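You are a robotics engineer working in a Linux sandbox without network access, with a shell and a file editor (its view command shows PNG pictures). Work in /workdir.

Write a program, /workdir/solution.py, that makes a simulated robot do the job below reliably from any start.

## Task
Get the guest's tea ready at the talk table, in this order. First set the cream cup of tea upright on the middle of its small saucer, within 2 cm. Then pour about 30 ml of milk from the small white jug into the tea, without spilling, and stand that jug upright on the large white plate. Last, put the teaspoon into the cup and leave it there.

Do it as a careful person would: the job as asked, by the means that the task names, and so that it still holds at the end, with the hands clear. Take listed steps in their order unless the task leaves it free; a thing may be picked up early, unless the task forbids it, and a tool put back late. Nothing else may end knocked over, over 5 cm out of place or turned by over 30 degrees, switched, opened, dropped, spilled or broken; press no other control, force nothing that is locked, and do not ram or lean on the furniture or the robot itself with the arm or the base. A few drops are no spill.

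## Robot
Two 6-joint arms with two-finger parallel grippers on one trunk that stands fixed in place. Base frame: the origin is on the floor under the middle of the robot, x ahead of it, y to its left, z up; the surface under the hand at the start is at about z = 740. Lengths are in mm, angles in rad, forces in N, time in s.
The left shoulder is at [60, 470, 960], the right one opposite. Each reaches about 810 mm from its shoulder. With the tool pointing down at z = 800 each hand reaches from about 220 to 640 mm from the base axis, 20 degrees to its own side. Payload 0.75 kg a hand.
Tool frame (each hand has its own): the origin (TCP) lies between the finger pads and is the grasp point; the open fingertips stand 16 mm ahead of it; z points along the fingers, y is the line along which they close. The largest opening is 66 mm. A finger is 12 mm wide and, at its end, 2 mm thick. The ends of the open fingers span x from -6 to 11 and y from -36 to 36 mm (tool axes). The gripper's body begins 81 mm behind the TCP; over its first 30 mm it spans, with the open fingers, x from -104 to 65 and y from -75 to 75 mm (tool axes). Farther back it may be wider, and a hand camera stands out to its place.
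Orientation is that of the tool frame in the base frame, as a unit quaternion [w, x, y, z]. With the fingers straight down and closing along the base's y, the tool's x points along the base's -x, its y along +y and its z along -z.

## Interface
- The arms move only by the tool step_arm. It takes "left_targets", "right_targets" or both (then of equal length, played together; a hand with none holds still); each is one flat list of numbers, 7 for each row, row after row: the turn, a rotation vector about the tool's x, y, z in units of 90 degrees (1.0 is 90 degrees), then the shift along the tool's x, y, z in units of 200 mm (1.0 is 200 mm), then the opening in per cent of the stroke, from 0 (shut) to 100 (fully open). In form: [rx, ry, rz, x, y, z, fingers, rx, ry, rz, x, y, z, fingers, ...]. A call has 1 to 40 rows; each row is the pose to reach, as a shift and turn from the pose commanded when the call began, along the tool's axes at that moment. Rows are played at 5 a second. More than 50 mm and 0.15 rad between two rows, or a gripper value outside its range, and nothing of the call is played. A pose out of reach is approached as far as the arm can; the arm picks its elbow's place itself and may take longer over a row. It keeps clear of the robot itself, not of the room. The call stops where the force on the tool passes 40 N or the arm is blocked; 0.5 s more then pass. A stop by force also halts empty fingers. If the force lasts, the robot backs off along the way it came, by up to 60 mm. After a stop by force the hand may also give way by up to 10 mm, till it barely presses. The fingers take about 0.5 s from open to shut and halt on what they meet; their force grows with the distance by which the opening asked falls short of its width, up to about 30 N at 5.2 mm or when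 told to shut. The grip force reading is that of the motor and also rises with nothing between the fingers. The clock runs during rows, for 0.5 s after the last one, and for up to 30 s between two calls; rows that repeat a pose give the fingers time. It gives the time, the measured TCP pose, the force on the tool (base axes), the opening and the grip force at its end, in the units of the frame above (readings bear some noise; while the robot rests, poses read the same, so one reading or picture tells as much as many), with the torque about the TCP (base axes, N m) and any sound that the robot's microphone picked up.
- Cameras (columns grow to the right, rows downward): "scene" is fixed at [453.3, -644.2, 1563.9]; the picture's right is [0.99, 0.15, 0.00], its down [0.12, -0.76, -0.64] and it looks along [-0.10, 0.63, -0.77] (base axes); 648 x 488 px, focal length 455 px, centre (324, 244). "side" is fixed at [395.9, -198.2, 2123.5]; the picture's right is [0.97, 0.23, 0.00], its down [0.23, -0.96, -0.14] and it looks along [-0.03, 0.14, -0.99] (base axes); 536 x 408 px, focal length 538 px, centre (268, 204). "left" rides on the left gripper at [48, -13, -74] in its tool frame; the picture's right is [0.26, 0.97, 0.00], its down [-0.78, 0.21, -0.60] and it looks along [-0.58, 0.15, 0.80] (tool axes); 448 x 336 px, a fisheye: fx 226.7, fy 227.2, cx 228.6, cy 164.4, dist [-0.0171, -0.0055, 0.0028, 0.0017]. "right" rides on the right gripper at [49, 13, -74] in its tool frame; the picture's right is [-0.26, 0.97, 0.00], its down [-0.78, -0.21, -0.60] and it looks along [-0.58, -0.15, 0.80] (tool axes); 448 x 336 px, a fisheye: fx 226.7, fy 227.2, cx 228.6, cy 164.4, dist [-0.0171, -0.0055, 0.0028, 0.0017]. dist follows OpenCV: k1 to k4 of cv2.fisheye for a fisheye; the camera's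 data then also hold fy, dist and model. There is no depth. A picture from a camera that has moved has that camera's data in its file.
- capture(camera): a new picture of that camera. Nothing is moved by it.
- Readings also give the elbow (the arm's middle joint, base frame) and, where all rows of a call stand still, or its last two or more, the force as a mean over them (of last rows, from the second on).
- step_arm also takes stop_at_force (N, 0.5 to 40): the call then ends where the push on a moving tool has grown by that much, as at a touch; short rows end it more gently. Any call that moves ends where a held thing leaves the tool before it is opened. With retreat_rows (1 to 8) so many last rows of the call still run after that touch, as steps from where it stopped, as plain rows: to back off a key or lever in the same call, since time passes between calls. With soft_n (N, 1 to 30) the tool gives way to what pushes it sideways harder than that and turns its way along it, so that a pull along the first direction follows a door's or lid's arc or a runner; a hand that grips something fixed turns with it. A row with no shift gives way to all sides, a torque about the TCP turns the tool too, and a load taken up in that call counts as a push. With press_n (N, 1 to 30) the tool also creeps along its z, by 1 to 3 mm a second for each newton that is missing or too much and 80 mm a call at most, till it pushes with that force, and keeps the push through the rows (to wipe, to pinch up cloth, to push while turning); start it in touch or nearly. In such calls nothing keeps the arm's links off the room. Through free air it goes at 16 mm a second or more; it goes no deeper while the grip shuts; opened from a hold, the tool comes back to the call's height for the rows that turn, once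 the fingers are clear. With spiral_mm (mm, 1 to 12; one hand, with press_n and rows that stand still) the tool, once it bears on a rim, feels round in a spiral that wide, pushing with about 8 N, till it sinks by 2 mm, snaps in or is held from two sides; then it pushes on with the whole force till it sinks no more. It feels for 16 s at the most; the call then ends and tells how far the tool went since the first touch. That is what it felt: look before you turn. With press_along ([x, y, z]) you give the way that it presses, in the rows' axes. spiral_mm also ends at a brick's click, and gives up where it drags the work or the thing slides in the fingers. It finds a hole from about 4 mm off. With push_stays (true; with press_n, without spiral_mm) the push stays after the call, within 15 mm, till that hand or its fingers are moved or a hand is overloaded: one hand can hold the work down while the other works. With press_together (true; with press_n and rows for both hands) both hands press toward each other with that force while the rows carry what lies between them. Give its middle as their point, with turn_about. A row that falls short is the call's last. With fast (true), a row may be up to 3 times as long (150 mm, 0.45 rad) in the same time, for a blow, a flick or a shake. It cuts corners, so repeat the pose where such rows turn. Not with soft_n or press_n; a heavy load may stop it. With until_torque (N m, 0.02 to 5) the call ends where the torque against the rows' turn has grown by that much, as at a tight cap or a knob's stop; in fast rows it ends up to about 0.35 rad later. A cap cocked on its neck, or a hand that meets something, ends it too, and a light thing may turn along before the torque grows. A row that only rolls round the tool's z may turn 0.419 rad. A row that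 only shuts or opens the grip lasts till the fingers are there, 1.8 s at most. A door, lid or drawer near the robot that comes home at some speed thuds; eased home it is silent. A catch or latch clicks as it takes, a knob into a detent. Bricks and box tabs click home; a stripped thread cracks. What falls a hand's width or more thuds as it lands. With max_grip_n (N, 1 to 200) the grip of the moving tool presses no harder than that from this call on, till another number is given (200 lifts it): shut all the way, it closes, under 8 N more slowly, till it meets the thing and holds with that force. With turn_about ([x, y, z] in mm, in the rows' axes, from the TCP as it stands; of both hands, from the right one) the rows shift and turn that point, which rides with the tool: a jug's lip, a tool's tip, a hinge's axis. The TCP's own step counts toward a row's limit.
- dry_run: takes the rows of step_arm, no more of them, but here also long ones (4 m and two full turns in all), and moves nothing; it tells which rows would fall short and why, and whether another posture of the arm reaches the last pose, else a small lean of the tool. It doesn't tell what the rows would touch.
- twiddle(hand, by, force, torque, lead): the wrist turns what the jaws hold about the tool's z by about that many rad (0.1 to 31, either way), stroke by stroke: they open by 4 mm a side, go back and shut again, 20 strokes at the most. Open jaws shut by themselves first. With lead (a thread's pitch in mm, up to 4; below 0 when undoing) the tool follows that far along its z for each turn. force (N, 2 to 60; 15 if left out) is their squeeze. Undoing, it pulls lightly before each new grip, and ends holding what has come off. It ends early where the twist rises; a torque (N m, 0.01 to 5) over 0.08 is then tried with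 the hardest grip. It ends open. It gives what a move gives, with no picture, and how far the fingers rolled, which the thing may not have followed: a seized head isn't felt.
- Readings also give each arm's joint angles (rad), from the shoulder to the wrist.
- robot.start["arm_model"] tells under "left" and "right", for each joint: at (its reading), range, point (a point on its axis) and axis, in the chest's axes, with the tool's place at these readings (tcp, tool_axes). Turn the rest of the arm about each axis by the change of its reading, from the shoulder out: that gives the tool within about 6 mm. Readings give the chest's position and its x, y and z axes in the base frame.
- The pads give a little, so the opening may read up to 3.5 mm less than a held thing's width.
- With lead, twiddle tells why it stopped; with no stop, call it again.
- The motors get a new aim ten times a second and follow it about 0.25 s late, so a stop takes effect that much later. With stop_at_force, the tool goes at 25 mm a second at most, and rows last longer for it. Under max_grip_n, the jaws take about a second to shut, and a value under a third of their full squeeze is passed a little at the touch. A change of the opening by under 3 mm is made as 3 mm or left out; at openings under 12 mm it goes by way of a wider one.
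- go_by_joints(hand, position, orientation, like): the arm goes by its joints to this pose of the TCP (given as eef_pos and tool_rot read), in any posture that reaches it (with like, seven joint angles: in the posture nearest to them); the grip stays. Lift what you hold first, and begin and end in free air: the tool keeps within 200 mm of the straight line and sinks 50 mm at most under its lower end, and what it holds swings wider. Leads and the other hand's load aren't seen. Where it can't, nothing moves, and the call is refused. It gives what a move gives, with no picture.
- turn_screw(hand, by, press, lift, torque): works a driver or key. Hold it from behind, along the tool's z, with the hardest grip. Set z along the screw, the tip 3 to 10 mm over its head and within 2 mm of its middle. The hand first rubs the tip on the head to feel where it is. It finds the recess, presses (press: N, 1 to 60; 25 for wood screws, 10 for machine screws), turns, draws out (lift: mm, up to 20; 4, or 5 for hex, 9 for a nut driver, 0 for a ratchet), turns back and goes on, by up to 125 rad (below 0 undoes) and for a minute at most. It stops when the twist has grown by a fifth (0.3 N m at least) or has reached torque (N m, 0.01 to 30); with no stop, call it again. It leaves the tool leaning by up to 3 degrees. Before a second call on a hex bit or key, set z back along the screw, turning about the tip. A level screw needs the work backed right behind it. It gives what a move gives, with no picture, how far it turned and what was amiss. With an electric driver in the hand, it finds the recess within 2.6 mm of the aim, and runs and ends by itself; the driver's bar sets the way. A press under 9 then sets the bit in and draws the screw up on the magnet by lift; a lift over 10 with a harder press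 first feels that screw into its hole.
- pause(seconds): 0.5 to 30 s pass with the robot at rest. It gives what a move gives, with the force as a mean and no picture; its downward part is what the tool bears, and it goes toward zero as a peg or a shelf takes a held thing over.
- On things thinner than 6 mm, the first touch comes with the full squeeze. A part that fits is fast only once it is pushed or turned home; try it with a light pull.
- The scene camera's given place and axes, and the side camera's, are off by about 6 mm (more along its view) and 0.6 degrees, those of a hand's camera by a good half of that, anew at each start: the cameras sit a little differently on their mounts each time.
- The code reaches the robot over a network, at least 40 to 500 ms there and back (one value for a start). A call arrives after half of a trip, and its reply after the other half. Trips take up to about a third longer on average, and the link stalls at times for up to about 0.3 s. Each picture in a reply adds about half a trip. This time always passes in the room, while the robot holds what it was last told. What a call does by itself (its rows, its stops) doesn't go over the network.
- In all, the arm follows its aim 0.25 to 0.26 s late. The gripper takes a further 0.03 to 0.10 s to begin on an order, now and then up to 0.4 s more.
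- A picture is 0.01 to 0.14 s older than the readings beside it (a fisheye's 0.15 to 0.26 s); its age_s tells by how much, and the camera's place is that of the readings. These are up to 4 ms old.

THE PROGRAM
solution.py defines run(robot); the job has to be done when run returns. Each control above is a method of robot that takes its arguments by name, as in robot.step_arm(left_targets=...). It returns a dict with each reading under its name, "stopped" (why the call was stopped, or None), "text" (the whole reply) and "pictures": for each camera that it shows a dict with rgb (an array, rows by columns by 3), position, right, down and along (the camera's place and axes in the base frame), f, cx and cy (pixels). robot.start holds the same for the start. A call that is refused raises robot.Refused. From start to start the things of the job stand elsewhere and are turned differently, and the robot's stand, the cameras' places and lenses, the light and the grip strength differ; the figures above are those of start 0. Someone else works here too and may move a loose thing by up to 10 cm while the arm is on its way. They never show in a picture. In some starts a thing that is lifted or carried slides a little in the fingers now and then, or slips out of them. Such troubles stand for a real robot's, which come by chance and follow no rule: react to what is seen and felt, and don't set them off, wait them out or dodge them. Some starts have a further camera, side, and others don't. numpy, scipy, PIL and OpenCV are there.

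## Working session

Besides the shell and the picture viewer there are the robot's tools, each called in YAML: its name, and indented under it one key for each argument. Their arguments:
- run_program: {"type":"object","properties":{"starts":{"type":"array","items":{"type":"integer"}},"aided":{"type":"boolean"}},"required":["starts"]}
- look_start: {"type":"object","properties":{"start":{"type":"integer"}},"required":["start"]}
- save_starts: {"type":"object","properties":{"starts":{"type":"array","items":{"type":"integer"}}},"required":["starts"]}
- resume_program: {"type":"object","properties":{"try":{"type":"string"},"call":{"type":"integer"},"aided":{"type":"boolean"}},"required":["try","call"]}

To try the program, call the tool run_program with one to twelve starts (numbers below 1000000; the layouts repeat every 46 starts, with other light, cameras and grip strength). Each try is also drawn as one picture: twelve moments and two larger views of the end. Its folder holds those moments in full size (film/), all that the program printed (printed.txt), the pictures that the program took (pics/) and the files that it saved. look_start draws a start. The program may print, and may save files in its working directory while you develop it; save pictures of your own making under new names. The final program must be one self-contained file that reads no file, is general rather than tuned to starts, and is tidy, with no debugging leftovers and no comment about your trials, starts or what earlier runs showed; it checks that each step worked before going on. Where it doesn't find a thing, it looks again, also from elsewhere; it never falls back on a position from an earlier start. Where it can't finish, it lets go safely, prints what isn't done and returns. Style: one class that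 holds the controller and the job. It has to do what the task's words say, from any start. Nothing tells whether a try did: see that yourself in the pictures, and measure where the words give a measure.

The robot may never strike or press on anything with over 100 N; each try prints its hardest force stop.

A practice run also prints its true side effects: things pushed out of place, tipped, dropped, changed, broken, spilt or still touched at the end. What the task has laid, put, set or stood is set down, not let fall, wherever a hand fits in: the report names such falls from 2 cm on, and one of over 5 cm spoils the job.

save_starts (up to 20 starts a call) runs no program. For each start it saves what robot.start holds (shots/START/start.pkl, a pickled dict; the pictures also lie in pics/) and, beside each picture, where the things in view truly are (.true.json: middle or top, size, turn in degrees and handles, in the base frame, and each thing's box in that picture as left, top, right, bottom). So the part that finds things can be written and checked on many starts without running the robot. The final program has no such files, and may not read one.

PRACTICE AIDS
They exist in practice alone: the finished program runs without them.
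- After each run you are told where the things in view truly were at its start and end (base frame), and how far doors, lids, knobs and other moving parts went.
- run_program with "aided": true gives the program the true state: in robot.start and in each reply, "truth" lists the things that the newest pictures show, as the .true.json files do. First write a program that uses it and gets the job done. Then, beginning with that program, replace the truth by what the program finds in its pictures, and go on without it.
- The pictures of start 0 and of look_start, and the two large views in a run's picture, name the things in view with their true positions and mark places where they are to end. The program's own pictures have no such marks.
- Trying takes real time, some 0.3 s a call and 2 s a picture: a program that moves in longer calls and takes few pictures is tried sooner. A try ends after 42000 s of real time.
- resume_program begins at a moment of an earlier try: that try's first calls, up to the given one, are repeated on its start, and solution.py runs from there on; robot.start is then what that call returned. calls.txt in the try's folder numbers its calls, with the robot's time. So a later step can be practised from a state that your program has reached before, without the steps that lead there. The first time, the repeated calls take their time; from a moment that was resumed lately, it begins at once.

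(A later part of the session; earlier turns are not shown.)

```bash
cd /workdir && cat src/d_arm.py src/e_estimate.py
```

```text
# ---------------------------------------------------------------- the arms

HANDS = {"left": -1.0, "right": 1.0}
UPPER_ARM = np.array([60.0, 0.0, 300.0])
FOREARM, WRIST_TO_TCP = 300.0, 199.8
JOINTS_LOW = np.array([-1.5, -1.0, 0.5, -2.6, 0.25, -2.85])
JOINTS_HIGH = np.array([2.2, 1.12, 2.7, 2.6, 2.08, 2.85])


def shoulder(hand):
    return np.array([60.0, -470.0 * HANDS[hand], 960.0])


def arm_frames(hand, q):
    """The tool's pose, and each joint's axis and a point on it."""
    side = HANDS[hand]
    upper = rot_z(side * q[..., 0]) @ rot_y(q[..., 1])
    fore = upper @ rot_y(q[..., 2] - np.pi / 2) @ rot_x(side * q[..., 3])
    tool = fore @ rot_y(q[..., 4]) @ rot_x(side * q[..., 5]) @ rot_y(np.pi / 2)
    elbow = shoulder(hand) + upper @ UPPER_ARM
    wrist = elbow + FOREARM * fore[..., 0]
    base = shoulder(hand) + 0 * elbow
    axes = [side * UP + 0 * elbow, upper[..., 1], upper[..., 1],
            side * fore[..., 0], fore[..., 1], side * tool[..., 2]]
    return (pose(tool, wrist + WRIST_TO_TCP * tool[..., 2]), np.stack(axes, -2),
            np.stack([base, base, elbow, wrist, wrist, wrist], -2))


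def tool_pose(hand, q):
    return arm_frames(hand, q)[0]


def solve_arm(hand, T):
    """Joint angles for the tool's pose with the wrist bent down; NaN where out of reach."""
    side, upper = HANDS[hand], norm(UPPER_ARM)
    wrist = T[..., :3, 3] - WRIST_TO_TCP * T[..., :3, 2] - shoulder(hand)
    waist, far = heading(wrist), norm(wrist)
    rise = np.arcsin(wrist[..., 2] / far)
    far = np.where(far < upper + FOREARM, far, np.nan)
    lift = np.arccos((upper ** 2 + far ** 2 - FOREARM ** 2) / (2 * upper * far)) + rise
    dip = np.arccos((FOREARM ** 2 + far ** 2 - upper ** 2) / (2 * FOREARM * far)) - rise
    lean = np.arctan2(UPPER_ARM[2], UPPER_ARM[0]) - lift
    M = transposed(rot_z(waist) @ rot_y(dip)) @ T[..., :3, :3] @ rot_y(-np.pi / 2)
    return np.stack([side * waist, lean, dip - lean + np.pi / 2,
                     side * np.arctan2(M[..., 1, 0], -M[..., 2, 0]),
                     np.arccos(np.clip(M[..., 0, 0], -1, 1)),
                     side * np.arctan2(M[..., 0, 1], M[..., 0, 2])], -1)


def joint_margin(q):
    return np.nan_to_num(np.minimum(q - JOINTS_LOW, JOINTS_HIGH - q).min(-1), nan=-9)


def joint_lag(hand, q, way, load):
    """How far weight and friction leave each joint off its command, moving that way."""
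    T, axes, points = arm_frames(hand, q)
    masses = [(1, 0.9, (points[1] + points[2]) / 2), (2, 0.9, (points[2] + points[3]) / 2),
              (5, 0.9, apply(T, [-12, 0, -120])), (5, load, T[:3, 3])]
    torque = 9.81e-3 * sum(mass * (np.cross(centre - points, -UP) * axes).sum(1)
                           * (np.arange(6) <= last) for last, mass, centre in masses)
    forward = [-0.17, 0.04 * torque[1], -0.2, -0.23, -0.15, -0.3]
    back = [0.18, 0.4 + 0.26 * torque[1], 0.7, 0.15, 0.3, 0.15]
    return np.where(way > 0, forward, back) * DEG


def slab(sections, spacing):
    """Points on a body given by rectangles: rows of z, x from, x to, y from, y to."""
    sections = np.array(sections, float)
    spans = np.ptp(sections[:, 0]), np.ptp(sections[:, 1:3]), np.ptp(sections[:, 3:])
    w, u, v = grid(*[np.linspace(0, 1, int(span / spacing) + 2) for span in spans])
    z = sections[0, 0] + w * spans[0]
    x0, x1, y0, y1 = [np.interp(z, sections[:, 0], column) for column in sections[:, 1:].T]
    on_face = (w % 1 == 0) | (u % 1 == 0) | (v % 1 == 0)
    return np.c_[x0 + u * (x1 - x0), y0 + v * (y1 - y0), z][on_face]


def finger_parts(width, spacing):
    """Convex parts of both fingers, in the tool's frame."""
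    sections = [[-81, -26, 18, 7, 26], [-56, -27, 19, 7, 26], [-47, -25, 27, 6.5, 26],
                [-36, -21, 20, 5, 23], [-8, -11, 13, 2.5, 13], [17, -2, 8, 0, 2.3]]
    parts = [slab(sections[i:j], spacing) + [0, width / 2, 0] for i, j in ((0, 4), (3, 6))]
    return parts + [part * [1, -1, 1] for part in parts]


def finger_shape(width):
    """The finger edges that a hand's own camera sees against the room."""
    outer = CubicSpline([0, 0.5, 1], [[8, 2.2, 16.9], [12.9, 13.1, -8], [17.5, 22.2, -30]])
    edges = [outer(np.linspace(1, 0.05, 38)), np.linspace([7.1, 0, 16.9], [-0.8, 0, 16.9], 10),
             np.linspace([-2.1, 0.1, 15.8], [-25.9, 6.7, -50], 59)]
    return thing([0, 1], [0, 0], [band((edge + [0, width / 2, 0]) * [1, side, 1], 0, (side,), (1,))
                                  for side in (1, -1) for edge in edges])


HAND_PARTS = [slab([[-111, -30, 30, -75, 75], [-81, -30, 30, -75, 75]], 25),
              slab([[-115, -104, 0, -40, 40], [-78, -104, 0, -40, 40]], 25),
              slab([[-125, 20, 68, -35, 35], [-68, 30, 68, -35, 35]], 25),
              slab([[-225, -35, 35, -35, 35], [-111, -45, 45, -45, 45]], 35)]
LINK = slab([[0, -35, 35, -35, 35], [300, -35, 35, -35, 35]], 40)


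def arm_parts(hand, q):
    """Convex parts of the arm behind the fingers, in the base frame."""
    T, axes, points = arm_frames(hand, q)
    parts = [apply(T, part) for part in HAND_PARTS]
    for joint in (1, 2):
        along = unit(points[..., joint + 1, :] - points[..., joint, :])
        R = np.stack([np.cross(axes[..., joint, :], along), axes[..., joint, :], along], -1)
        parts.append(apply(pose(R, points[..., joint, :]), LINK))
    return parts


def stride(hand, path):
    """Length of each step of a joint path, a rad of turn counting as 300 mm."""
    T = tool_pose(hand, path)
    turn = norm(rot_vector(transposed(T[:-1, :3, :3]) @ T[1:, :3, :3]))
    joint = np.abs(np.diff(path, axis=0)).max(1)
    return np.maximum(norm(np.diff(T[:, :3, 3], axis=0)), 300 * np.maximum(turn, joint))


def blend(A, B, count=12):
    """Poses along the straight way from A to B."""
    twist = twist_between(A, B)
    return np.array([nudged(A, share * twist) for share in np.linspace(0, 1, count)])


def gap_to_room(points):
    """Distance from the table, the robot's own platform and the unexplored table ends."""
    x, y, z = np.moveaxis(points, -1, 0)
    platform = np.maximum(x - 185, z - 850)
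    ends = np.maximum(np.maximum(450 - np.abs(y), 400 - x), z - 990)
    return np.minimum(z - TABLE, np.minimum(platform, ends))


# ---------------------------------------------------------------- the controller and the job

class Unfinished(Exception):
    """The job cannot go on."""


def spread(turn, shift):
    """Standard deviations of a pose, from degrees and mm."""
    return np.r_[np.broadcast_to(turn, 3) * DEG, np.broadcast_to(shift, 3)]


JOINT_ERROR = np.array([1.5, 0.9, 0.8, 2.6, 1.6, 2.2]) * DEG
JOINT_PLAY = np.array([0.12, 0.12, 0.15, 0.2, 0.2, 0.25]) * DEG
REVERSAL_SCATTER = np.array([0.9, 2.5, 1.5, 0.5, 0.5, 0.3])
STANDING = spread([0.05, 0.05, 15], [15, 15, 0.2])
MATCH = 0.38


class TeaService:
    def __init__(self, robot):
        self.robot, self.reading = robot, robot.start
        self.shapes = dict(cup=cup_shape(TEA_LEVEL), saucer=dish_shape(64.8, 16.3, 0.35),
                           jug=jug_shape(), plate=dish_shape(98.0, 19.5, 1.3),
                           spoon=spoon_shape(), glass=glass_shape())
        self.fixed = [name for name in ("scene", "side") if name in robot.start["pictures"]]
        names = [*self.shapes, *(f"{name} camera" for name in [*self.fixed, *HANDS]),
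                 *(f"{hand} {part}" for hand in HANDS for part in ("error", "play"))]
        self.slot = {name: slice(6 * i, 6 * i + 6) for i, name in enumerate(names)}
        self.cov = np.zeros((6 * len(names),) * 2)
        self.value, self.parent, self.arms = {}, {}, {}
        for name in self.fixed:
            self.assume(f"{name} camera", stated_pose(robot.start["pictures"][name]), spread(0.5, 5))
        for hand in HANDS:
            mount = inverse(self.read_pose(hand)) @ stated_pose(robot.start["pictures"][hand])
            self.assume(f"{hand} camera", mount, spread(0.28, 2.8), hand)
            self.assume(f"{hand} error", np.zeros(6), JOINT_ERROR)
            self.assume(f"{hand} play", np.zeros(6), JOINT_PLAY)
            self.arms[hand] = Record(command=self.read_pose(hand), way=np.ones(6),
                                     lag=np.zeros((2, 6)), grip=100.0, load=0.0)

    # ------------------------------------------------------------ readings and the estimate

    def read_pose(self, hand):
        w, x, y, z = self.reading[f"{hand}_tool_rot"]
        return pose(Rotation.from_quat([x, y, z, w]).as_matrix(), self.reading[f"{hand}_eef_pos"])

    def read_joints(self, hand):
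        return np.delete(self.reading[f"{hand}_joint angles"], 2)

    def width(self, hand):
        return self.reading[f"{hand}_grip_width"]

    def joint_error(self, hand):
        return self.value[f"{hand} error"] + self.value[f"{hand} play"]

    def joints(self, hand):
        return self.read_joints(hand) + self.joint_error(hand)

    def known(self):
        return [name for name in self.shapes if name in self.value]

    def assume(self, name, value, deviation, parent=None):
        slot = self.slot[name]
        self.value[name], self.parent[name] = value, parent
        self.cov[slot] = self.cov[:, slot] = 0
        self.doubt(name, deviation)

    def doubt(self, name, deviation):
        self.cov[self.slot[name], self.slot[name]] += np.diag(deviation ** 2)

    def fade_play(self, hand, travel):
        """What is known of the joints' play holds less, the farther each has turned."""
        slot, kept = self.slot[f"{hand} play"], np.exp(-(np.abs(travel) + norm(travel)) / 0.4)
        self.value[f"{hand} play"] = self.value[f"{hand} play"] * kept
        self.cov[slot] *= kept[:, None]
        self.cov[:, slot] *= kept
        self.doubt(f"{hand} play", JOINT_PLAY * np.sqrt(1 - kept ** 2))
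        self.doubt(f"{hand} error", 0.03 * JOINT_ERROR * np.sqrt(np.abs(travel)))

    def locate(self, name):
        """Pose of a hand, camera or thing, and its motion about the origin per state error."""
        motion = np.zeros((6, len(self.cov)))
        if name is None:
            return np.eye(4), motion
        if name in HANDS:
            T, axes, points = arm_frames(name, self.joints(name))
            for part in ("error", "play"):
                motion[:, self.slot[f"{name} {part}"]] = np.c_[axes, np.cross(points, axes)].T
            return T, motion
        base, motion = self.locate(self.parent[name])
        T, R = base @ self.value[name], base[:3, :3]
        motion[:, self.slot[name]] = np.block([[R, 0 * R], [np.cross(T[:3, 3], R.T).T, R]])
        return T, motion

    def where(self, name):
        return self.locate(name)[0]

    def correct(self, prior, change):
        for name, value in prior.items():
            step = change[self.slot[name]]
            self.value[name] = value + step if value.ndim == 1 else nudged(value, step)

    # ------------------------------------------------------------ seeing

    def view_of(self, camera, picture):
        """The picture prepared for matching, blind where the robot is in the way."""
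        view = make_view(camera, picture)
        eye, blind = self.where(f"{camera} camera"), np.zeros(view.grey.shape, np.uint8)
        for hand in HANDS:
            parts = [apply(self.where(hand), part) for part in finger_parts(self.width(hand), 6)]
            if hand != camera:
                parts += arm_parts(hand, self.joints(hand))
            for part in parts:
                ahead = part[unit(part - eye[:3, 3]) @ eye[:3, 2] > 0.15]
                if len(ahead) > 2:
                    hull = cv2.convexHull(project(picture, eye, ahead).round().astype(np.int32))
                    cv2.fillConvexPoly(blind, hull, 1)
        view.blind = cv2.dilate(blind, np.ones((9, 9), np.uint8)) > 0
        if "dist" in picture:
            v, u = np.indices(blind.shape)
            view.blind |= np.hypot(u - picture["cx"], v - picture["cy"]) > 1.03 * picture["f"]
        return view

    def visible_line(self, view, name, place, eye, spacing):
        """The part of a thing's outline that the view can show, and what share that is."""
        line = outline(self.shapes[name], place, view.picture, eye, spacing)
        seen = in_sight(view, line.uv) & (unit(line.points - eye[:3, 3]) @ eye[:3, 2] > 0.2)
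        for other in {"cup", "jug", "glass"} & set(self.known()) - {name}:
            frame = inverse(self.where(other))
            seen &= ~behind(self.shapes[other], apply(frame, line.points),
                            apply(frame, eye[:3, 3]), 2)
        return part_of(line, seen), seen.mean() if seen.size else 0.0

    def sightings(self, view, names, spacing=3.0):
        """Expected outlines in the view, each with its pixels' motion per state error."""
        eye, eye_motion = self.locate(f"{view.name} camera")
        lines = {}
        for name in names:
            if name == "fingers":
                place, motion = self.locate(view.name)
                line = outline(finger_shape(self.width(view.name)), place, view.picture, eye)
                line = part_of(line, in_sight(view, line.uv))
            else:
                place, motion = self.locate(name)
                line = self.visible_line(view, name, place, eye, spacing)[0]
            if len(line.uv) * spacing > 24:
                slopes = pixel_slopes(view.picture, eye, line)
                line.motion = (np.concatenate([np.cross(line.points[:, None], slopes), slopes], -1)
                               @ (motion - eye_motion))
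                lines[name] = line
        return lines

    def search(self, view, names, prior, root):
        """The state error, in standard deviations, that best lays the outlines on edges."""
        random, found, scatter = np.random.default_rng(0), np.zeros(root.shape[1]), None
        for stage in range(9):
            lines = self.sightings(view, names, 5.0).values()
            if not lines:
                break
            uv, normal, polarity, motion = [np.concatenate([vars(line)[key] for line in lines])
                                            for key in ("uv", "normal", "polarity", "motion")]
            weight = np.concatenate([np.full(len(line.uv), min(0.8, 25 / len(line.uv)))
                                     for line in lines])
            motion = motion @ root
            across = np.einsum("nc,nck->nk", normal, motion) / np.sqrt(len(uv))
            if scatter is None:
                _, size, ways = np.linalg.svd(across, full_matrices=False)
                scatter = 1.2 * ways[size > 0.2]
            blurred = np.linalg.norm(across @ scatter.T)
            if blurred < 0.5:
                break
            reach = min([5, 4, 3, 3, 2, 2, 1, 1, 1][stage], int(0.5 * blurred + 0.8))
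            steps = random.standard_normal((2500, len(scatter))) @ scatter
            steps[0] = 0
            guesses = uv + (steps @ motion.reshape(-1, len(found)).T).reshape(len(steps), -1, 2)
            score = (edge_support(view, reach, guesses, normal, polarity) @ weight
                     - 0.25 * norm(found + steps) ** 2)
            best = steps[np.argsort(-score)[:40]]
            found = found + best[:5].mean(0)
            scatter = (best - best[:5].mean(0)) * np.sqrt(1.3 / len(best))
            self.correct(prior, root @ found)
        return found

    def fit(self, view, names, search=True):
        """Update the estimate with these things' outlines; tells how well each one matched."""
        size, ways = np.linalg.eigh(self.cov)
        root = ways[:, size > 1e-12] * np.sqrt(size[size > 1e-12])
        prior = dict(self.value)
        found = self.search(view, names, prior, root) if search else np.zeros(root.shape[1])
        for reach, least in ((3.5, 0.25), (3, 0.3), (2.5, MATCH), (2, MATCH), (2, MATCH)):
            information, pull, match = np.eye(len(found)), np.zeros(len(found)), {}
            for name, line in self.sightings(view, names).items():
                offset, clear = nearest_edges(view, line.uv, line.normal, line.polarity, reach)
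                weight = clear / (1 + (2 * offset / reach) ** 2) ** 2
                match[name] = weight.sum() / (len(weight) + 4)
                if match[name] > least:
                    across = np.einsum("nc,nck->nk", line.normal, line.motion) @ root
                    weighted = across.T * weight * min(0.6, 50 / len(weight))
                    information += weighted @ across
                    pull += weighted @ (offset + across @ found)
            found = np.linalg.solve(information, pull)
            self.correct(prior, root @ found)
        self.cov = root @ np.linalg.solve(information, root.T)
        return match

    def scan(self, view, name, corner, far_corner, step, yaws, z):
        """Edge support of the thing standing at each place of a grid: places and scores."""
        eye, shape = self.where(f"{view.name} camera"), self.shapes[name]
        spots = np.stack(grid(*[np.arange(a, b, step) for a, b in zip(corner, far_corner)], [z]), 1)
        tile = np.clip(0.15 * (eye[2, 3] - z), 25, 100)
        tiles = np.unique(spots // tile, axis=0, return_inverse=True)[1].ravel()
        scores = np.zeros((len(yaws), len(spots)))
        for members in (tiles == i for i in range(tiles.max() + 1)):
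            middle = spots[members].mean(0)
            distance = norm(middle - eye[:3, 3])
            if (middle - eye[:3, 3]) @ eye[:3, 2] < 0.35 * distance:
                continue
            reach = int(np.clip(round(0.6 * step * view.picture["f"] / distance), 1, 5))
            for i, yaw in enumerate(yaws):
                line = outline(shape, pose(rot_z(yaw), middle), view.picture, eye, 3.0 + reach)
                slopes = pixel_slopes(view.picture, eye, line).reshape(-1, 3)
                moved = ((spots[members] - middle) @ slopes.T).reshape(members.sum(), -1, 2)
                support = edge_support(view, reach, line.uv + moved, line.normal, line.polarity)
                scores[i, members] = support.sum(1) / (len(line.uv) + 10)
        return pose(rot_z(yaws[scores.argmax(0)]), spots), scores.max(0)

    def match_at(self, view, name, place):
        line = self.visible_line(view, name, place, self.where(f"{view.name} camera"), 3.0)[0]
        if len(line.uv) < 12:
            return 0.0
        offset, clear = nearest_edges(view, line.uv, line.normal, line.polarity, 2.5)
        return (clear / (1 + (0.6 * offset) ** 2) ** 2).sum() / (len(clear) + 10)

    def candidates(self, view, name, corner, far_corner, z=TABLE):
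        """The likeliest places of the thing in that region, as (match, pose), best first."""
        turns = self.shapes[name].turns
        yaws = np.arange(0, 360, 15 if name == "spoon" else 90 if turns else 360) * DEG
        places, scores = self.scan(view, name, corner, far_corner, 5, yaws, z)
        for other in set(self.known()) - {name}:
            if self.parent[other] is None and abs(self.where(other)[2, 3] - z) < 3:
                apart = 0.8 * (max(self.shapes[name].radii) + max(self.shapes[other].radii))
                scores[norm(places[:, :3, 3] - self.where(other)[:3, 3]) < apart] = 0
        found = []
        while len(found) < 4 and scores.max() > 0.05:
            place = places[scores.argmax()]
            scores[norm(places[:, :3, 3] - place[:3, 3]) < 30] = 0
            for half, step, swing in ((9, 3, 180), (3, 1, 8)):
                yaws = heading(place[:3, 0]) + np.linspace(-swing, swing, 37 if swing > 8 else 9) * DEG
                near, score = self.scan(view, name, place[:2, 3] - half, place[:2, 3] + half + 1,
                                        step, yaws if turns else yaws[:1], z)
                place = near[score.argmax()]
            found.append((self.match_at(view, name, place), place, score.max()))
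        return sorted(found, key=lambda item: -item[0])
```

```bash
cd /workdir && cat src/f_motion.py dev/harness.py dev/mk.sh dev/x2.py dev/x3.py
```

```text
    # ------------------------------------------------------------ moving

    def held_by(self, hand):
        return [name for name in self.known() if self.parent[name] == hand]

    def clearance(self, hand, path, width=None, touching=(), load=None):
        """Least gap around the arm and its load at each posture.

        The fingers and the load may meet the things named in touching, and the table with them.
        """
        T = tool_pose(hand, path)
        front = finger_parts(self.width(hand) if width is None else width, 14)
        held = self.held_by(hand)
        loads = [load] if load else [(name, self.value[name]) for name in held]
        front += [apply(grip, skin(self.shapes[name])) for name, grip in loads]
        front, back = apply(T, np.vstack(front)), np.concatenate(arm_parts(hand, path), -2)
        everything = np.concatenate([front, back], -2)
        gap = gap_to_room(back if touching else everything).min(-1)
        for name in set(self.known()) - set(held) - {name for name, _ in loads}:
            points, place = back if name in touching else everything, self.where(name)
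            near = norm(points - place[:3, 3]).min(-1) < 220
            extra = 12 if name == "glass" else 0
            gap[near] = np.minimum(gap[near],
                                   gap_to(self.shapes[name], place, points[near]).min(-1) - extra)
        other, = set(HANDS) - {hand}
        cloud = np.vstack(arm_parts(other, self.joints(other))
                          + [apply(self.where(other), np.vstack(finger_parts(66, 14)))])
        apart = cKDTree(cloud).query(everything[..., ::3, :], distance_upper_bound=120)[0]
        return np.minimum(gap, apart.min(-1) - 35)

    def send(self, hand, commands, **options):
        """Play the commanded poses; False if the call was stopped."""
        arm = self.arms[hand]
        for part in np.split(commands, range(40, len(commands), 40)):
            steps = inverse(arm.command) @ part
            rows = np.c_[rot_vector(steps[:, :3, :3]) / (90 * DEG), steps[:, :3, 3] / 200,
                         np.full(len(steps), arm.grip)]
            before = self.read_joints(hand)
            self.reading = self.robot.step_arm(**{f"{hand}_targets": rows.ravel().tolist()},
                                               **options)
            self.fade_play(hand, self.read_joints(hand) - before)
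            arm.command = part[-1]
            if self.reading["stopped"]:
                arm.command = self.read_pose(hand)
                return False
        return True

    def drive(self, hand, postures, learn=True):
        """Run through true postures, five a second, leading each joint by its known lag."""
        arm, at = self.arms[hand], self.read_joints(hand)
        commands, moved = [solve_arm(hand, arm.command)], np.zeros(6, bool)
        for goal in postures - self.joint_error(hand):
            moves = np.abs(goal - at) > 0.0012
            arm.way = np.where(moves, np.sign(goal - at), arm.way)
            at, moved = np.where(moves, goal, at), moved | moves
            learned = (arm.way > 0).astype(int), np.arange(6)
            lag = joint_lag(hand, goal, arm.way, arm.load) + arm.lag[learned]
            command = np.where(moved, goal - lag, commands[-1])
            count = int(stride(hand, np.array([commands[-1], command]))[0] / 40) + 1
            commands += list(np.linspace(commands[-1], command, count + 1)[1:])
        if not self.send(hand, tool_pose(hand, np.array(commands[1:] + 3 * commands[-1:]))):
            return False
        if learn:
            missed = np.where(moved, self.read_joints(hand) - goal, 0)
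            arm.lag[learned] = np.clip(arm.lag[learned] + 0.8 * missed, -1.2 * DEG, 1.2 * DEG)
        return True

    def settle(self, hand, T, within):
        """Take out the remaining error, sparing joints that would have to turn back."""
        weight = spread(1 / DEG ** 2, 1)
        for _ in range(4):
            here, axes, points = arm_frames(hand, self.joints(hand))
            miss = twist_between(here, T) * weight
            if norm(miss) < within:
                break
            effect = (np.c_[axes, np.cross(axes, here[:3, 3] - points)] * weight).T
            options = []
            for used in np.stack(grid(*[[0, 1]] * 6), 1):
                part = effect * used
                step = np.linalg.solve(part.T @ part + 400 * np.eye(6), part.T @ miss)
                scatter = np.where(step * self.arms[hand].way < 0, REVERSAL_SCATTER, 0.25) * used
                options.append((norm(miss - effect @ step) ** 2 + scatter @ scatter, step))
            step = min(options, key=lambda option: option[0])[1]
            if not step.any():
                break
            if not self.drive(hand, self.joints(hand) + step[None]):
                return False
        return True

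    def follow(self, hand, path, pace=35, within=3.0):
        """Follow a joint path at up to pace mm a row; within None ends it against something."""
        if joint_margin(path).min() < -0.1:
            return False
        run = np.r_[0, np.cumsum(stride(hand, path) + 1e-6)]
        rows = int(1.57 * run[-1] / pace) + 2
        legs = rows // 34 + 1
        for leg in range(legs):
            along = (leg + eased(-(-rows // legs))[1:]) * run[-1] / legs
            postures = np.stack([np.interp(along, run, q) for q in path.T], 1)
            if not self.drive(hand, postures, learn=within is not None):
                return False
        return within is None or self.settle(hand, tool_pose(hand, path[-1]), within)

    def straight(self, hand, T, **options):
        return self.follow(hand, solve_arm(hand, blend(self.where(hand), T)), **options)

    def route(self, hand, goal, margin=15):
        """A clear joint path to the goal posture: direct, or by way of raised ends."""
        start = self.joints(hand)
        ends = np.array([start, goal])
        needed = min(margin, self.clearance(hand, ends).min() - 2)

        def raised(q, by):
            T = tool_pose(hand, q)
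            inward = level(heading(shoulder(hand) - T[:3, 3]))
            for back in (0, 0.3, 0.8):
                way = solve_arm(hand, blend(T, shifted(T, by * (UP + back * inward)), 6))
                if joint_margin(way).min() >= min(0, joint_margin(q)) - 1e-3:
                    return way
            return q[None]

        rises = sorted(zip(*grid([0, 50, 100, 160, 230], [0, 50, 100, 160, 230])), key=sum)
        for leave, arrive in rises:
            out, back = raised(start, leave), raised(goal, arrive)[::-1]
            path = np.vstack([out, np.linspace(out[-1], back[0], 30), back])
            if self.clearance(hand, path).min() >= needed:
                return path
        return None

    def travel(self, hand, T, **options):
        path = self.route(hand, solve_arm(hand, T))
        return path is not None and self.follow(hand, path, **options)

    def carry_route(self, hand, name, grip, start, goal, margin=12):
        """A clear, low joint path that takes a thing from one pose to another without a swing."""
        turn = wrap(heading((goal @ inverse(start))[:3, 0]))
        ends = solve_arm(hand, np.array([start, goal]) @ inverse(grip))
        needed = min(margin, self.clearance(hand, ends, load=(name, grip)).min() - 2)
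        share = np.linspace(0, 1, 31)
        hump = np.minimum(1, 6 * np.minimum(share, 1 - share))[:, None]
        inward = level(heading(shoulder(hand) - (start[:3, 3] + goal[:3, 3]) / 2))
        detours = sorted(zip(*grid([0, 25, 60, 100, 140], [0, 50, 100, 170])),
                         key=lambda detour: 2 * detour[0] + detour[1])
        for spin in (turn, turn - np.copysign(2 * np.pi, turn)):
            direct = blend(start, pose(rot_z(-spin) @ goal[:3, :3], goal[:3, 3]), len(share))
            direct[:, :3, :3] = rot_z(spin * share) @ direct[:, :3, :3]
            for rise, pull in detours:
                by = rise * hump * UP + pull * np.sin(np.pi * share)[:, None] * inward
                path = solve_arm(hand, shifted(direct, by) @ inverse(grip))
                if (joint_margin(path).min() >= min(0, joint_margin(ends).min()) - 0.02
                        and np.abs(np.diff(path, axis=0)).max() < 0.5
                        and self.clearance(hand, path, load=(name, grip)).min() >= needed):
                    return path
        return None

    def set_grip(self, hand, width, **options):
        arm = self.arms[hand]
        arm.grip = float(np.clip(width / 0.66, 0, 100))
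        self.send(hand, np.array([arm.command] * 3), **options)

    def park(self, hand):
        side = HANDS[hand]
        return self.travel(hand, pose(pointing(20 * DEG * side, 90 * DEG), [300, -340 * side, 1010]),
                           within=15)


import pickle, time, traceback
np.set_printoptions(suppress=True,linewidth=200,precision=1)
NAMES={'cup':'tea cup','saucer':'saucer','jug':'milk jug','plate':'side plate','spoon':'teaspoon','glass':'tall glass'}
class Tap:
    def __init__(s,robot): s.robot=robot; s.start=robot.start; s.Refused=robot.Refused; s.log=[dict(call='start',args={},r=robot.start)]; s.truth={}; s.note(robot.start)
    def note(s,r):
        for t in r.get('truth') or []: s.truth[t['name']]=t
    def __getattr__(s,n):
        def call(**kw):
            r=getattr(s.robot,n)(**kw); s.log.append(dict(call=n,args=kw,r=r)); s.note(r)
            if r.get('stopped'): print('STOP',len(s.log)-1,r['stopped'])
            if 'out of reach' in r.get('text',''): print('REACH',len(s.log)-1)
            for l in r.get('text','').split('\n'):
                if 'sound' in l or 'heard' in l: print(len(s.log)-1,l[:120])
            return r
        return call
    def save(s): pickle.dump(s.log,open('log.pkl','wb'))
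def tpose(t):
    off={'milk jug':18,'tea cup':13.8}.get(t['name'],0); R=rot_z(np.radians(t['yaw']))
    return pose(R,np.r_[t['centre'][:2],t['foot_top_z'][0]]-R[:,0]*off)
def keep(job,view,tag=''):
    L=job.sightings(view,job.known()); job.robot.log[-1].update(tag=tag,lines={k:l.uv for k,l in L.items()},eye=job.where(view.name+' camera'),poses={k:job.where(k) for k in job.known()+list(HANDS)})
class Dev(TeaService):
    def look(s,cam,tag='',quiet=False):
        v=s.view_of(cam,s.robot.capture(camera=cam)['pictures'][cam]); m=s.fit(v,s.known()); keep(s,v,tag)
        if not quiet: print(len(s.robot.log)-1,cam,tag,' '.join(f'{k[:3]}{x*100:.0f}' for k,x in m.items()))
        return v
    def tr(s,k):
        t=s.robot.truth[NAMES[k]]; return f"{k} {t['centre']} yaw {t['yaw']} tilt {t['tilt']} z {t['foot_top_z']}"
    def begin(s):
        for h in HANDS: s.fit(make_view(h,s.robot.start['pictures'][h]),['fingers'])
        for h,side in HANDS.items():
            T=pose(pointing(20*DEG*side,90*DEG),[300,-340*side,1010]); x,y,z,w=Rotation.from_matrix(T[:3,:3]).as_quat()
            s.reading=s.robot.go_by_joints(hand=h,position=T[:3,3].tolist(),orientation=[w,x,y,z]); s.arms[h].command=T
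        s.reading=s.robot.pause(seconds=0.5)
        v=s.view_of('scene',s.robot.capture(camera='scene')['pictures']['scene'])
        for k in s.shapes:
            if NAMES[k] in s.robot.truth: s.assume(k,tpose(s.robot.truth[NAMES[k]]),STANDING*[1,1,.1,.1,.1,1])
        if 'glass' not in s.value: s.assume('glass',s.candidates(v,'glass',(600,-250),(800,-30))[0][1],STANDING*.5)
        s.fit(v,s.known()); keep(s,v)
        for h in HANDS: s.look(h,quiet=True)
    def attach(s,k,h,dev=spread(4,3)): s.assume(k,inverse(s.where(h))@s.where(k),dev,h)
    def detach(s,k,z):
        T=s.where(k); s.assume(k,pose(rot_z(heading(T[:3,0])),[*T[:2,3],z]),spread([1,1,6],[5,5,1.5]))
    def vantage(s,h,X,dist=230,pitch=55):
        az,p,d=grid(np.arange(-180,180,10)*DEG,np.array([0,-10,10,-20,20])*DEG+pitch*DEG,[dist,dist*1.25,dist*1.6]); ray=unit(np.array([-.42,-.15*HANDS[h],.9]))
        R=pointing(az,p); T=pose(R,X-R@s.value[h+' camera'][:3,3]-d[:,None]*(R@ray)); q=solve_arm(h,T); ok=joint_margin(q)>.1
        c=np.full(len(q),-99.); c[ok]=s.clearance(h,q[ok]); cost=np.where(c>25,d/dist*2+np.abs(p-pitch*DEG)+.3*np.abs(q-s.joints(h)).sum(1),1e9)
        for i in np.argsort(np.nan_to_num(cost,nan=1e9))[:8]:
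            if cost[i]<1e8 and s.travel(h,T[i],within=8): return True
        print('no vantage'); return False
def run(robot):
    tap=Tap(robot)
    try: experiment(Dev(tap))
    except Exception: print(traceback.format_exc()[-700:])
    finally: tap.save()
#!/bin/bash
cd /workdir; cat src/*.py dev/harness.py "$@" > solution.py; python3 -m py_compile solution.py && echo built
def cup_to_saucer(j,lean=15):
    h='left'; c=j.where('cup')[:3,3]; az=heading(j.where('saucer')[:3,3]-shoulder(h))+20*DEG; R=pointing(az,(90-lean)*DEG)
    def grasp():
        tip=j.where('cup')[:3,3]+41.5*R[:,1]+52*UP
        return pose(R,tip-R@[3,0,17]+level(az)*10*np.tan(lean*DEG))
    j.travel(h,shifted(grasp(),[0,0,60])); j.look(h,'hover',1); j.set_grip(h,30)
    G=grasp(); j.straight(h,G,pace=10,within=1.2); print('err',twist_between(G,j.where(h))*([1/DEG]*3+[1]*3))
    j.set_grip(h,0); j.attach('cup',h); j.arms[h].load=.35; j.straight(h,shifted(G,[0,0,35]),pace=8); j.look(h,'up'); print(j.tr('cup'))
    goal=pose(rot_z(heading(j.where('cup')[:3,0])),j.where('saucer')[:3,3]+[0,0,35]); p=j.carry_route(h,'cup',j.value['cup'],j.where('cup'),goal); print(j.follow(h,p,pace=14)); j.look(h,'over');  print(j.tr('cup'))
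    goal[:3,3]=j.where('saucer')[:3,3]+[0,0,4]; j.straight(h,goal@inverse(j.value['cup']),pace=5,within=None); j.look(h,'down'); print(j.tr('cup'),j.where('cup')[:3,3],j.reading[h+'_contact_force'])
    j.set_grip(h,30); j.arms[h].load=0; j.detach('cup',TABLE+6); j.straight(h,shifted(j.where(h),[0,0,55]),pace=10); j.look(h,'off'); print(j.tr('cup'),j.where('cup')[:3,3]); j.set_grip(h,66); j.park(h)
def experiment(j):
    j.begin(); cup_to_saucer(j); h='right'
    J=j.where('jug'); j.vantage('left',J[:3,3]+[0,0,70],300,35); j.look('left')
    for lean,daz,ztip in((0,0,79),(15,0,78),(25,0,76)):
        def grasp():
            J=j.where('jug'); R=pointing(heading(J[:3,0])+daz*DEG,(90-lean)*DEG); return pose(R,J[:3,3]+ztip*UP-R@[3,0,17]+R[:,2]*[1,1,0]*10)
        print('travel',j.travel(h,shifted(grasp(),[0,0,70]))); j.look(h,'hover')
        j.straight(h,shifted(grasp(),[0,0,30]),pace=10,within=1); j.look(h,'near'); G=grasp(); j.straight(h,G,pace=5,within=1.5); print('err',twist_between(G,j.where(h))*([1/DEG]*3+[1]*3)); j.look(h,'at'); print(j.tr('jug'))
        j.set_grip(h,0); print('w',j.width(h),j.reading[h+'_finger_force']); j.attach('jug',h); j.arms[h].load=.35
        j.straight(h,shifted(G,[0,0,40]),pace=6); j.look(h,'up'); print(j.tr('jug')); U=j.where(h); J=j.where('jug'); c=apply(J,[0,0,50])
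        for t in(20,40):
            M=pose(p=c)@pose(rot(J[:3,1]*t*DEG))@pose(p=-c); print(j.straight(h,M@U,pace=15),end=' '); j.doubt('jug',spread(4,2)); j.look(h,'tilt'); print(j.tr('jug'),tilt_of(j.where('jug'))/DEG,j.width(h))
        j.look('left','tilt')
        j.straight(h,U,pace=15); j.doubt('jug',spread(4,2)); j.look(h,'back'); print(j.tr('jug'))
        j.straight(h,pose(rot_z(heading(J[:3,0])),[*J[:2,3],TABLE-1])@inverse(j.value['jug']),pace=5,within=None); j.set_grip(h,66); j.arms[h].load=0; j.detach('jug',TABLE); j.straight(h,shifted(j.where(h),[0,0,50]),pace=6); j.look(h,'off'); print(j.tr('jug'))
def experiment(j):
    j.begin(); h='right'
    for beta,pitch in((0,25),(45,25),(-90,25),(-60,25),(90,25)):
        def grasp(back=0):
            R=pointing((180+beta)*DEG,pitch*DEG); return j.where('jug')@pose(R,np.array([69,0,62])-R@[2,0,2+back])
        if joint_margin(solve_arm(h,np.array([grasp(),grasp(45)]))).min()<0 or not j.travel(h,grasp(60)): print(beta,'no way',solve_arm(h,grasp())); continue
        j.look(h,'hover',1); j.set_grip(h,24); j.straight(h,grasp(35),pace=10,within=1); j.look(h,'near',1); G=grasp(); j.straight(h,G,pace=6,within=1.2); j.look(h,'at',1)
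        j.set_grip(h,0,max_grip_n=200); print('beta',beta,'w',j.width(h),j.reading[h+'_finger_force'],j.tr('jug')); j.attach('jug',h); j.arms[h].load=.35; J=j.where('jug')
        j.straight(h,shifted(G,[0,0,25]),pace=6); j.look(h,'up',1); print(j.tr('jug'),j.width(h)); U=j.where(h); c=apply(j.where('jug'),[-20,0,0])
        M=pose(p=c)@pose(rot(-J[:3,1]*25*DEG))@pose(p=-c); ok=j.straight(h,M@U,pace=12); j.doubt('jug',spread(4,2)); j.look(h,'tilt',1); print(ok,j.tr('jug'),tilt_of(j.where('jug'))/DEG)
        j.straight(h,shifted(G,[0,0,14]),pace=12)
        for f in(22,15,10):
            j.set_grip(h,0,max_grip_n=f); j.reading=j.robot.pause(seconds=2); j.doubt('jug',spread(4,2)); j.look(h,'weak',1); t=j.robot.truth['milk jug']['tilt']; print(f,j.reading[h+'_finger_force'],t,end='; ')
            if t>8: break
        print()
        j.straight(h,pose(rot_z(heading(J[:3,0])),[*J[:2,3],TABLE])@inverse(j.value['jug']),pace=4,within=None); j.set_grip(h,24,max_grip_n=200); j.arms[h].load=0; j.detach('jug',TABLE)
        j.straight(h,j.where(h)@pose(p=[0,0,-55]),pace=8); j.look(h,'off',1); j.set_grip(h,66); j.look(h,'off',1)
```

```bash
cd /workdir && cat dev/u4.py dev/lib.py dev/show.py dev/moves.py dev/t9.py; export OMP_NUM_THREADS=1; python3 dev/t9.py; ls runs; cat runs/009*/printed.txt | head -40
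```

```text
from lib import *
FLIP=pose(rot_z(np.pi))
def both(G): return np.concatenate([G,G@FLIP])
def fam(k):
    if k=='handle':
        p=np.arange(20,141,10)*DEG; return both(pose(pointing(np.pi,p),[66,0,68]))
    if k=='handle70-120':
        p=np.arange(70,121,10)*DEG; return both(pose(pointing(np.pi,p),[66,0,68]))
    if k.startswith('rim'):
        m=int(k[3:]); a,l=grid(np.r_[40:111:10,-110:-39:10]*DEG,np.arange(-m,m+1,10)*DEG); return both(pose(pointing(a+np.pi/2,np.pi/2-l),29*level(a)+94*UP))
    if k=='side':
        a,p=grid(np.r_[-50:51:10]*DEG,np.arange(15,66,10)*DEG); return both(pose(pointing(a,p),78*UP))
    if k=='bar':
        a,p=grid(np.r_[-110:-39:10,40:111:10]*DEG,np.array([15,25,35])*DEG); return both(pose(pointing(np.pi+a,p),[69,0,62]))
    if k.startswith('top'):
        m=int(k[3:]); a,p=grid(np.r_[-120:-59:10,60:121:10]*DEG,np.arange(m,66,10)*DEG); z=pointing(np.pi+a,p)[:,:,2]; y=unit(np.cross(z,[1.,0,0]))
        return both(pose(np.stack([np.cross(y,z),y,z],-1),[48,0,87]))
    if k=='neck':
        a,l=grid(np.arange(-40,41,10)*DEG,np.arange(-20,21,10)*DEG); return both(pose(pointing(a,np.pi/2-l),84*UP))
jug,cup=jug_shape(),cup_shape(); TH=np.arange(int(sys.argv[1]),81,8)*DEG; P0=[]
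for t in TH:
    R=rot_y(-t); d=np.interp(t,[0,30*DEG],[62,10])
    for h in range(10,150,2):
        T=pose(R,np.array([d,0,72+h])-R@LIP); pts=apply(T,skin(jug))
        if pts[:,2].min()>30 and gap_to(jug,T,circle(44,72)).min()>8 and gap_to(cup,pose(rot_z(np.pi)),pts).min()>8: break
    P0.append(T); print(round(t/DEG),h,end='; ')
P0=np.array(P0); print()
for k in sys.argv[2:]:
    G=fam(k); res=[]
    for s in range(36):
        TP=true_poses(s); r=pickle.load(open(f'shots/{s}/start.pkl','rb')); j=TeaService(Record(start=r)); h='right'
        j.reading=dict(r); j.reading['left_joint angles']=np.insert(solve_arm('left',pose(pointing(-.35,np.pi/2),[300,340,1010])),2,0)
        TP['cup']=pose(rot_z(-np.pi/2),TP['saucer'][:3,3]+5*UP)
        for n,T in TP.items(): j.assume(n,T,STANDING)
        A=TP['jug']@G; m=np.minimum(joint_margin(solve_arm(h,A)),joint_margin(solve_arm(h,shifted(A,50*UP)))); ok=m>0
        m[ok]=np.where(j.clearance(h,solve_arm(h,A[ok]),40,['jug'])>8,m[ok],-1) if ok.any() else 0
        psi=np.arange(36)*10*DEG; W=pose(rot_z(psi),TP['cup'][:3,3]+8*level(heading(shoulder(h)-TP['cup'][:3,3])))[:,None]@P0; q=solve_arm(h,W[None]@G[:,None,None])
        mm=np.minimum(joint_margin(q).min(-1),m[:,None]); mm[np.nan_to_num(np.abs(np.diff(q,axis=2)).max((2,3)))>.6]=-1; best=-1
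        for i in np.argsort(-mm.ravel())[:400]:
            a,b=np.unravel_index(i,mm.shape)
            if mm[a,b]<0: break
            if j.clearance(h,q[a,b],10,load=('jug',inverse(G[a]))).min()>5: best=mm[a,b]; break
        res.append((best,m.max(),mm.max(),norm((TP['cup'][:3,3]-shoulder(h))[:2])))
    res=np.array(res); print(k,'fail',[(s,'pick' if res[s,1]<0 else 'pour' if res[s,2]<0 else 'hit',int(res[s,3])) for s in range(36) if res[s,0]<0],'tight',np.flatnonzero((res[:,0]>=0)&(res[:,0]<.1)))
import sys,glob,pickle,time,json
def source(): return ''.join(open(f).read() for f in sorted(glob.glob('/workdir/src/*.py')))
exec(compile(source(),'src','exec'))
import vis
from vis import draw,sheet
np.set_printoptions(suppress=True,linewidth=200,precision=2)
NAMES={'cup':'tea cup','saucer':'saucer','jug':'milk jug','plate':'side plate','spoon':'teaspoon','glass':'tall glass'}
def tpose(t):
    off={'milk jug':18,'tea cup':13.8}.get(t['name'],0); R=rot_z(np.radians(t['yaw']))
    return pose(R,np.r_[t['centre'][:2],t['foot_top_z'][0]]-R[:,0]*off)
def true_poses(s):
    T=vis.truths(s%46); return {k:tpose(T[n]) for k,n in NAMES.items() if n in T}
def overlay(job,view,size=None,box=None):
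    L=job.sightings(view,job.known()); pic=dict(view.picture); rgb=pic['rgb'].copy()
    e=cv2.morphologyEx(view.blind.astype(np.uint8),cv2.MORPH_GRADIENT,np.ones((2,2)))>0; rgb[e]=(0,160,255); pic['rgb']=rgb
    h,w=rgb.shape[:2]; return draw(pic,[(l.uv,(0,0,255)) for l in L.values()] or [(np.zeros((1,2)),(0,0,0))],box=box or (w/2,h/2,w/2),size=size or w)
import sys,pickle,glob,numpy as np,cv2
sys.path.insert(0,'/workdir/dev')
from vis import sheet
# show.py RUN "idx expr" scale cols [raw]
L=pickle.load(open(glob.glob('/workdir/runs/'+sys.argv[1]+'*')[0]+'/log.pkl','rb')); P=[i for i,e in enumerate(L) if e['call']=='capture']
tags=lambda *t,cam=None:[i for i in P if L[i].get('tag') in t and cam in(None,L[i]['args']['camera'])]
idx=eval(sys.argv[2]); sc=float(sys.argv[3]); o=[]
for i in idx:
    e=L[i]; pic=list(e['r']['pictures'].values())[0]; k=448*sc/pic['rgb'].shape[1]; im=cv2.resize(pic['rgb'][:,:,::-1],(int(448*sc),int(336*sc)),interpolation=cv2.INTER_CUBIC)
    if len(sys.argv)<6:
        for u in e.get('lines',{}).values():
            for x in (u[::2]+.5)*k-.5: cv2.circle(im,tuple(np.round(x*16).astype(int).tolist()),14,(0,200,0),-1,cv2.LINE_AA,4)
    if 'dist' in pic: im=im[::-1,::-1].copy()
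    cv2.putText(im,f"{i} {e['args']['camera']} {e.get('tag','')}",(5,15),0,0.5,(0,0,255),1); o.append(im)
sheet(o,int(sys.argv[4]))
from lib import *
L=pickle.load(open(glob.glob('/workdir/runs/'+sys.argv[1]+'*')[0]+'/log.pkl','rb')); h=sys.argv[2]; a,b=int(sys.argv[3]),int(sys.argv[4])
def rp(r): w,x,y,z=r[h+'_tool_rot']; return pose(Rotation.from_quat([x,y,z,w]).as_matrix(),r[h+'_eef_pos'])
M=inverse(rp(L[0]['r']))@stated_pose(L[0]['r']['pictures'][h]); cmd=None
for i,e in enumerate(L):
    r=e['r']; A=e['args']
    if e['call']=='go_by_joints' and A['hand']==h: w,x,y,z=A['orientation']; cmd=pose(Rotation.from_quat([x,y,z,w]).as_matrix(),A['position'])
    if h+'_targets' in A: row=np.array(A[h+'_targets'][-7:]); cmd=cmd@pose(rot(row[:3]*np.pi/2),row[3:6]*200)
    if not a<=i<=b: continue
    if e['call']=='capture':
        if A['camera']==h: T=stated_pose(r['pictures'][h])@inverse(M); print(i,'pic',r.get('time_s'),T[:3,3],(solve_arm(h,T)-solve_arm(h,cmd))/DEG)
    elif h+'_eef_pos' in r: print(i,e['call'][:4],len(A.get(h+'_targets',[]))//7,r['time_s'],r[h+'_eef_pos'],(np.delete(r[h+'_joint angles'],2)-solve_arm(h,cmd))/DEG,r[h+'_contact_force'],r[h+'_grip_width'])
from vis import *
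import collections
S={'l':np.array([60,470]),'r':np.array([60,-470])}; oth=collections.defaultdict(list)
for s in range(36):
    T=truths(s); o=f'{s:2d}'
    for n in('tea cup','saucer','milk jug','side plate','teaspoon'):
        p=true_pose(T[n])[:2,3]; o+=f" {n[-3:]} ({p[0]:3.0f},{p[1]:4.0f})"
        if n in('tea cup','saucer','teaspoon'): o+=f" L{np.linalg.norm(p-S['l']):3.0f}"
        o+=f" R{np.linalg.norm(p-S['r']):3.0f}"
        if n=='milk jug': d=S['r']-p; o+=f" h{(T[n]['yaw']-np.degrees(np.arctan2(d[1],d[0]))+180)%360-180:4.0f}"
        if n=='teaspoon': o+=f" y{T[n]['yaw']:4.0f}"
    print(o)
    for n,t in T.items(): oth[n].append(t['centre']+t['size'])
for n,v in oth.items():
    v=np.array(v); print(n,len(v),v[:,:2].min(0),v[:,:2].max(0),v[:,3:].max(0))
 0 cup (474, 151) L523 R746 cer (475, -15) L638 R616 jug (550,-202) R558 h-119 ate (303,-314) R289 oon (254, -26) L533 R485 y 145
 1 cup (519, 225) L520 R833 cer (512,  31) L630 R675 jug (593,-150) R622 h -96 ate (344,-250) R359 oon (347, -37) L583 R519 y  81
 2 cup (538, 178) L560 R805 cer (442,  17) L593 R619 jug (588,-176) R604 h -55 ate (381,-258) R385 oon (286,  -3) L524 R519 y -75
 3 cup (408, 212) L433 R766 cer (503, -10) L653 R639 jug (561,-304) R528 h 180 ate (338,-232) R366 oon (341,  -2) L549 R546 y   7
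 4 cup (579, 165) L602 R820 cer (550, -30) L700 R659 jug (631,-296) R596 h -44 ate (393,-308) R370 oon (340,  65) L492 R604 y -74
 5 cup (382, 154) L451 R702 cer (549, -27) L697 R660 jug (627,-204) R627 h -96 ate (404,-262) R402 oon (349, -40) L586 R518 y-121
 6 cup (316, 123) L431 R646 cer (517,-113) L741 R580 jug (604,-355) R556 h -55 ate (351,-342) R318 oon (342,-133) L666 R439 y-169
 7 cup (491, 150) L537 R755 cer (611, -60) L765 R687 jug (618,-244) R602 h -30 ate (387,-261) R388 oon (336, -24) L566 R524 y -86
 8 cup (581, 111) L633 R780 cer (517, -46) L689 R623 jug (649,-355) R600 h -54 ate (390,-316) R364 oon (368, -31) L588 R536 y -33
 9 cup (467, 185) L497 R771 cer (517,  20) L641 R670 jug (525,-151) R564 h  -8 ate (293,-260) R314 oon (248,  20) L488 R525 y -45
10 cup (324, 191) L384 R712 cer (573,  25) L679 R713 jug (514,-296) R486 h  69 ate (340,-283) R337 oon (325, -60) L593 R488 y 104
11 cup (419, 179) L462 R742 cer (436,   5) L598 R606 jug (584, -29) R685 h-139 ate (377,-253) R384 oon (288, -30) L550 R496 y -93
12 cup (320, 259) L335 R774 cer (554,  89) L624 R746 jug (562,-126) R609 h-119 ate (368,-160) R437 oon (304,  23) L509 R550 y -25
13 cup (553, 210) L557 R840 cer (552,  21) L666 R695 jug (614,-262) R591 h  81 ate (416,-237) R425 oon (353, 141) L441 R678 y 112
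14 cup (327, 120) L440 R648 cer (468,-115) L713 R541 jug (596,-281) R569 h  73 ate (377,-313) R354 oon (346,-100) L638 R468 y  98
15 cup (515, 201) L529 R811 cer (583,  26) L686 R721 jug (642,-173) R654 h-119 ate (419,-250) R421 oon (395,  95) L503 R657 y -51
16 cup (423, 121) L504 R694 cer (451, -73) L669 R557 jug (595,-129) R634 h-121 ate (367,-323) R340 oon (301,  39) L494 R563 y-114
17 cup (506, 158) L544 R770 cer (514, -56) L695 R614 jug (611,-332) R568 h 168 ate (411,-262) R408 oon (362,  -1) L560 R558 y-107
18 cup (455, 147) L510 R733 cer (426, -61) L645 R549 jug (577,-218) R575 h  -4 ate (348,-308) R330 oon (278, -70) L582 R456 y -75
19 cup (313, 223) L354 R738 cer (477, 145) L529 R743 jug (459,-170) R499 h  60 ate (292,-219) R342 oon (266,  17) L498 R529 y -49
20 cup (403, 194) L440 R747 cer (504,  19) L633 R660 jug (534,-159) R567 h-137 ate (319,-212) R366 oon (296,  33) L497 R556 y  84
21 cup (493, 151) L538 R757 cer (479, -62) L677 R585 jug (627,-234) R614 h  54 ate (431,-318) R401 oon (336, -16) L559 R531 y -71
22 cup (353, 198) L400 R729 cer (582,  43) L674 R732 jug (564,-214) R565 h -45 ate (334,-229) R365 oon (299,   7) L521 R534 y 121
23 cup (424, 166) L474 R733 cer (440, -22) L622 R587 jug (589,-286) R560 h  24 ate (344,-246) R362 oon (308,  78) L464 R602 y  79
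24 cup (335, 229) L366 R751 cer (534, 154) L570 R784 jug (620,-258) R599 h-176 ate (420,-188) R457 oon (353,  66) L499 R611 y  26
25 cup (259, 159) L369 R660 cer (405, -29) L607 R560 jug (479,-162) R520 h  40 ate (310,-250) R333 oon (243, -65) L565 R444 y 124
26 cup (330, 156) L414 R682 cer (553,  19) L668 R694 jug (572,-242) R560 h 151 ate (348,-284) R343 oon (292, -51) L570 R479 y -98
27 cup (364, 188) L415 R725 cer (508,  56) L610 R691 jug (517,-219) R522 h 170 ate (287,-223) R335 oon (301,  20) L510 R546 y -16
28 cup (337, 164) L413 R692 cer (498, -32) L666 R619 jug (525,-319) R489 h 173 ate (335,-315) R316 oon (236,  41) L464 R540 y  98
29 cup (302, 158) L395 R673 cer (429, -84) L666 R534 jug (534,-264) R517 h  96 ate (333,-339) R303 oon (281,-123) L633 R411 y  96
30 cup (357, 105) L471 R647 cer (452, -59) L658 R568 jug (521,-269) R503 h  27 ate (309,-264) R323 oon (291, -65) L583 R466 y   0
31 cup (494, 223) L499 R818 cer (500,  19) L630 R658 jug (625,-180) R635 h  11 ate (414,-255) R414 oon (377,   7) L561 R573 y  88
32 cup (317, 212) L364 R729 cer (470, -29) L646 R602 jug (518,-290) R492 h -10 ate (283,-248) R315 oon (305,  14) L518 R542 y 100
33 cup (433, 184) L470 R753 cer (436, -37) L631 R573 jug (594,-248) R578 h 161 ate (399,-246) R406 oon (298,  68) L467 R588 y -99
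34 cup (395, 136) L473 R692 cer (538,  24) L654 R687 jug (574,-314) R537 h-134 ate (376,-270) R374 oon (282,  99) L432 R611 y -90
35 cup (418, 195) L451 R755 cer (511,  10) L644 R659 jug (527,-279) R504 h  73 ate (362,-218) R393 oon (343,  58) L500 R599 y 164
tea cup 36 [259.  90.] [581. 244.] [117.  87.  73.]
saucer 36 [ 405. -115.] [611. 154.] [132. 129.  21.]
milk jug 36 [ 461. -344.] [643. -13.] [115.  75. 100.]
side plate 36 [ 283. -342.] [ 431. -160.] [200. 197.  20.]
teaspoon 36 [ 236. -133.] [395. 141.] [140.  29.  14.]
cool whites fan deck 19 [417. 318.] [517. 418.] [148.  50.   6.]
tall glass 12 [ 646. -186.] [746. -86.] [ 75.  73. 150.]
mixed whites fan deck 10 [307. 365.] [407. 465.] [155.  50.  11.]
003_start0
004_start0
005_start1
005_start20
005_start5
006_start1
007_start0
008_start0
009_start32
0 no way [ 0.5  0.5  2.4 -2.8  1.   3.1]
45 no way [ 0.1  0.6  2.3  2.1  1.  -2.9]
beta -90 w 10.3 33.3 jug [501.0, -293.0, 790.0] yaw -168.0 tilt 0 z [740.0, 841.0]
jug [497.0, -294.0, 811.0] yaw -169.0 tilt 5 z [755.0, 867.0] 9.4
True jug [521.0, -290.0, 819.0] yaw -169.0 tilt 29 z [746.0, 892.0] 28.72045225555942
22 19.1 10; 
beta -60 w 0.0 24.6 jug [503.0, -294.0, 790.0] yaw -133.0 tilt 0 z [740.0, 840.0]
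jug [503.0, -294.0, 790.0] yaw -133.0 tilt 0 z [740.0, 840.0] 0.0
True jug [503.0, -294.0, 790.0] yaw -133.0 tilt 0 z [740.0, 840.0] 24.010158366269863
22 23.9 0; 15 24.1 0; 10 24.5 0; 
beta 90 w 0.0 24.1 jug [530.0, -305.0, 790.0] yaw -114.0 tilt 0 z [740.0, 840.0]
jug [530.0, -305.0, 790.0] yaw -114.0 tilt 0 z [740.0, 840.0] 0.0
True jug [530.0, -305.0, 790.0] yaw -114.0 tilt 0 z [740.0, 840.0] 24.696880717509053
22 24.9 0; 15 24.9 0; 10 24.6 0; 
```

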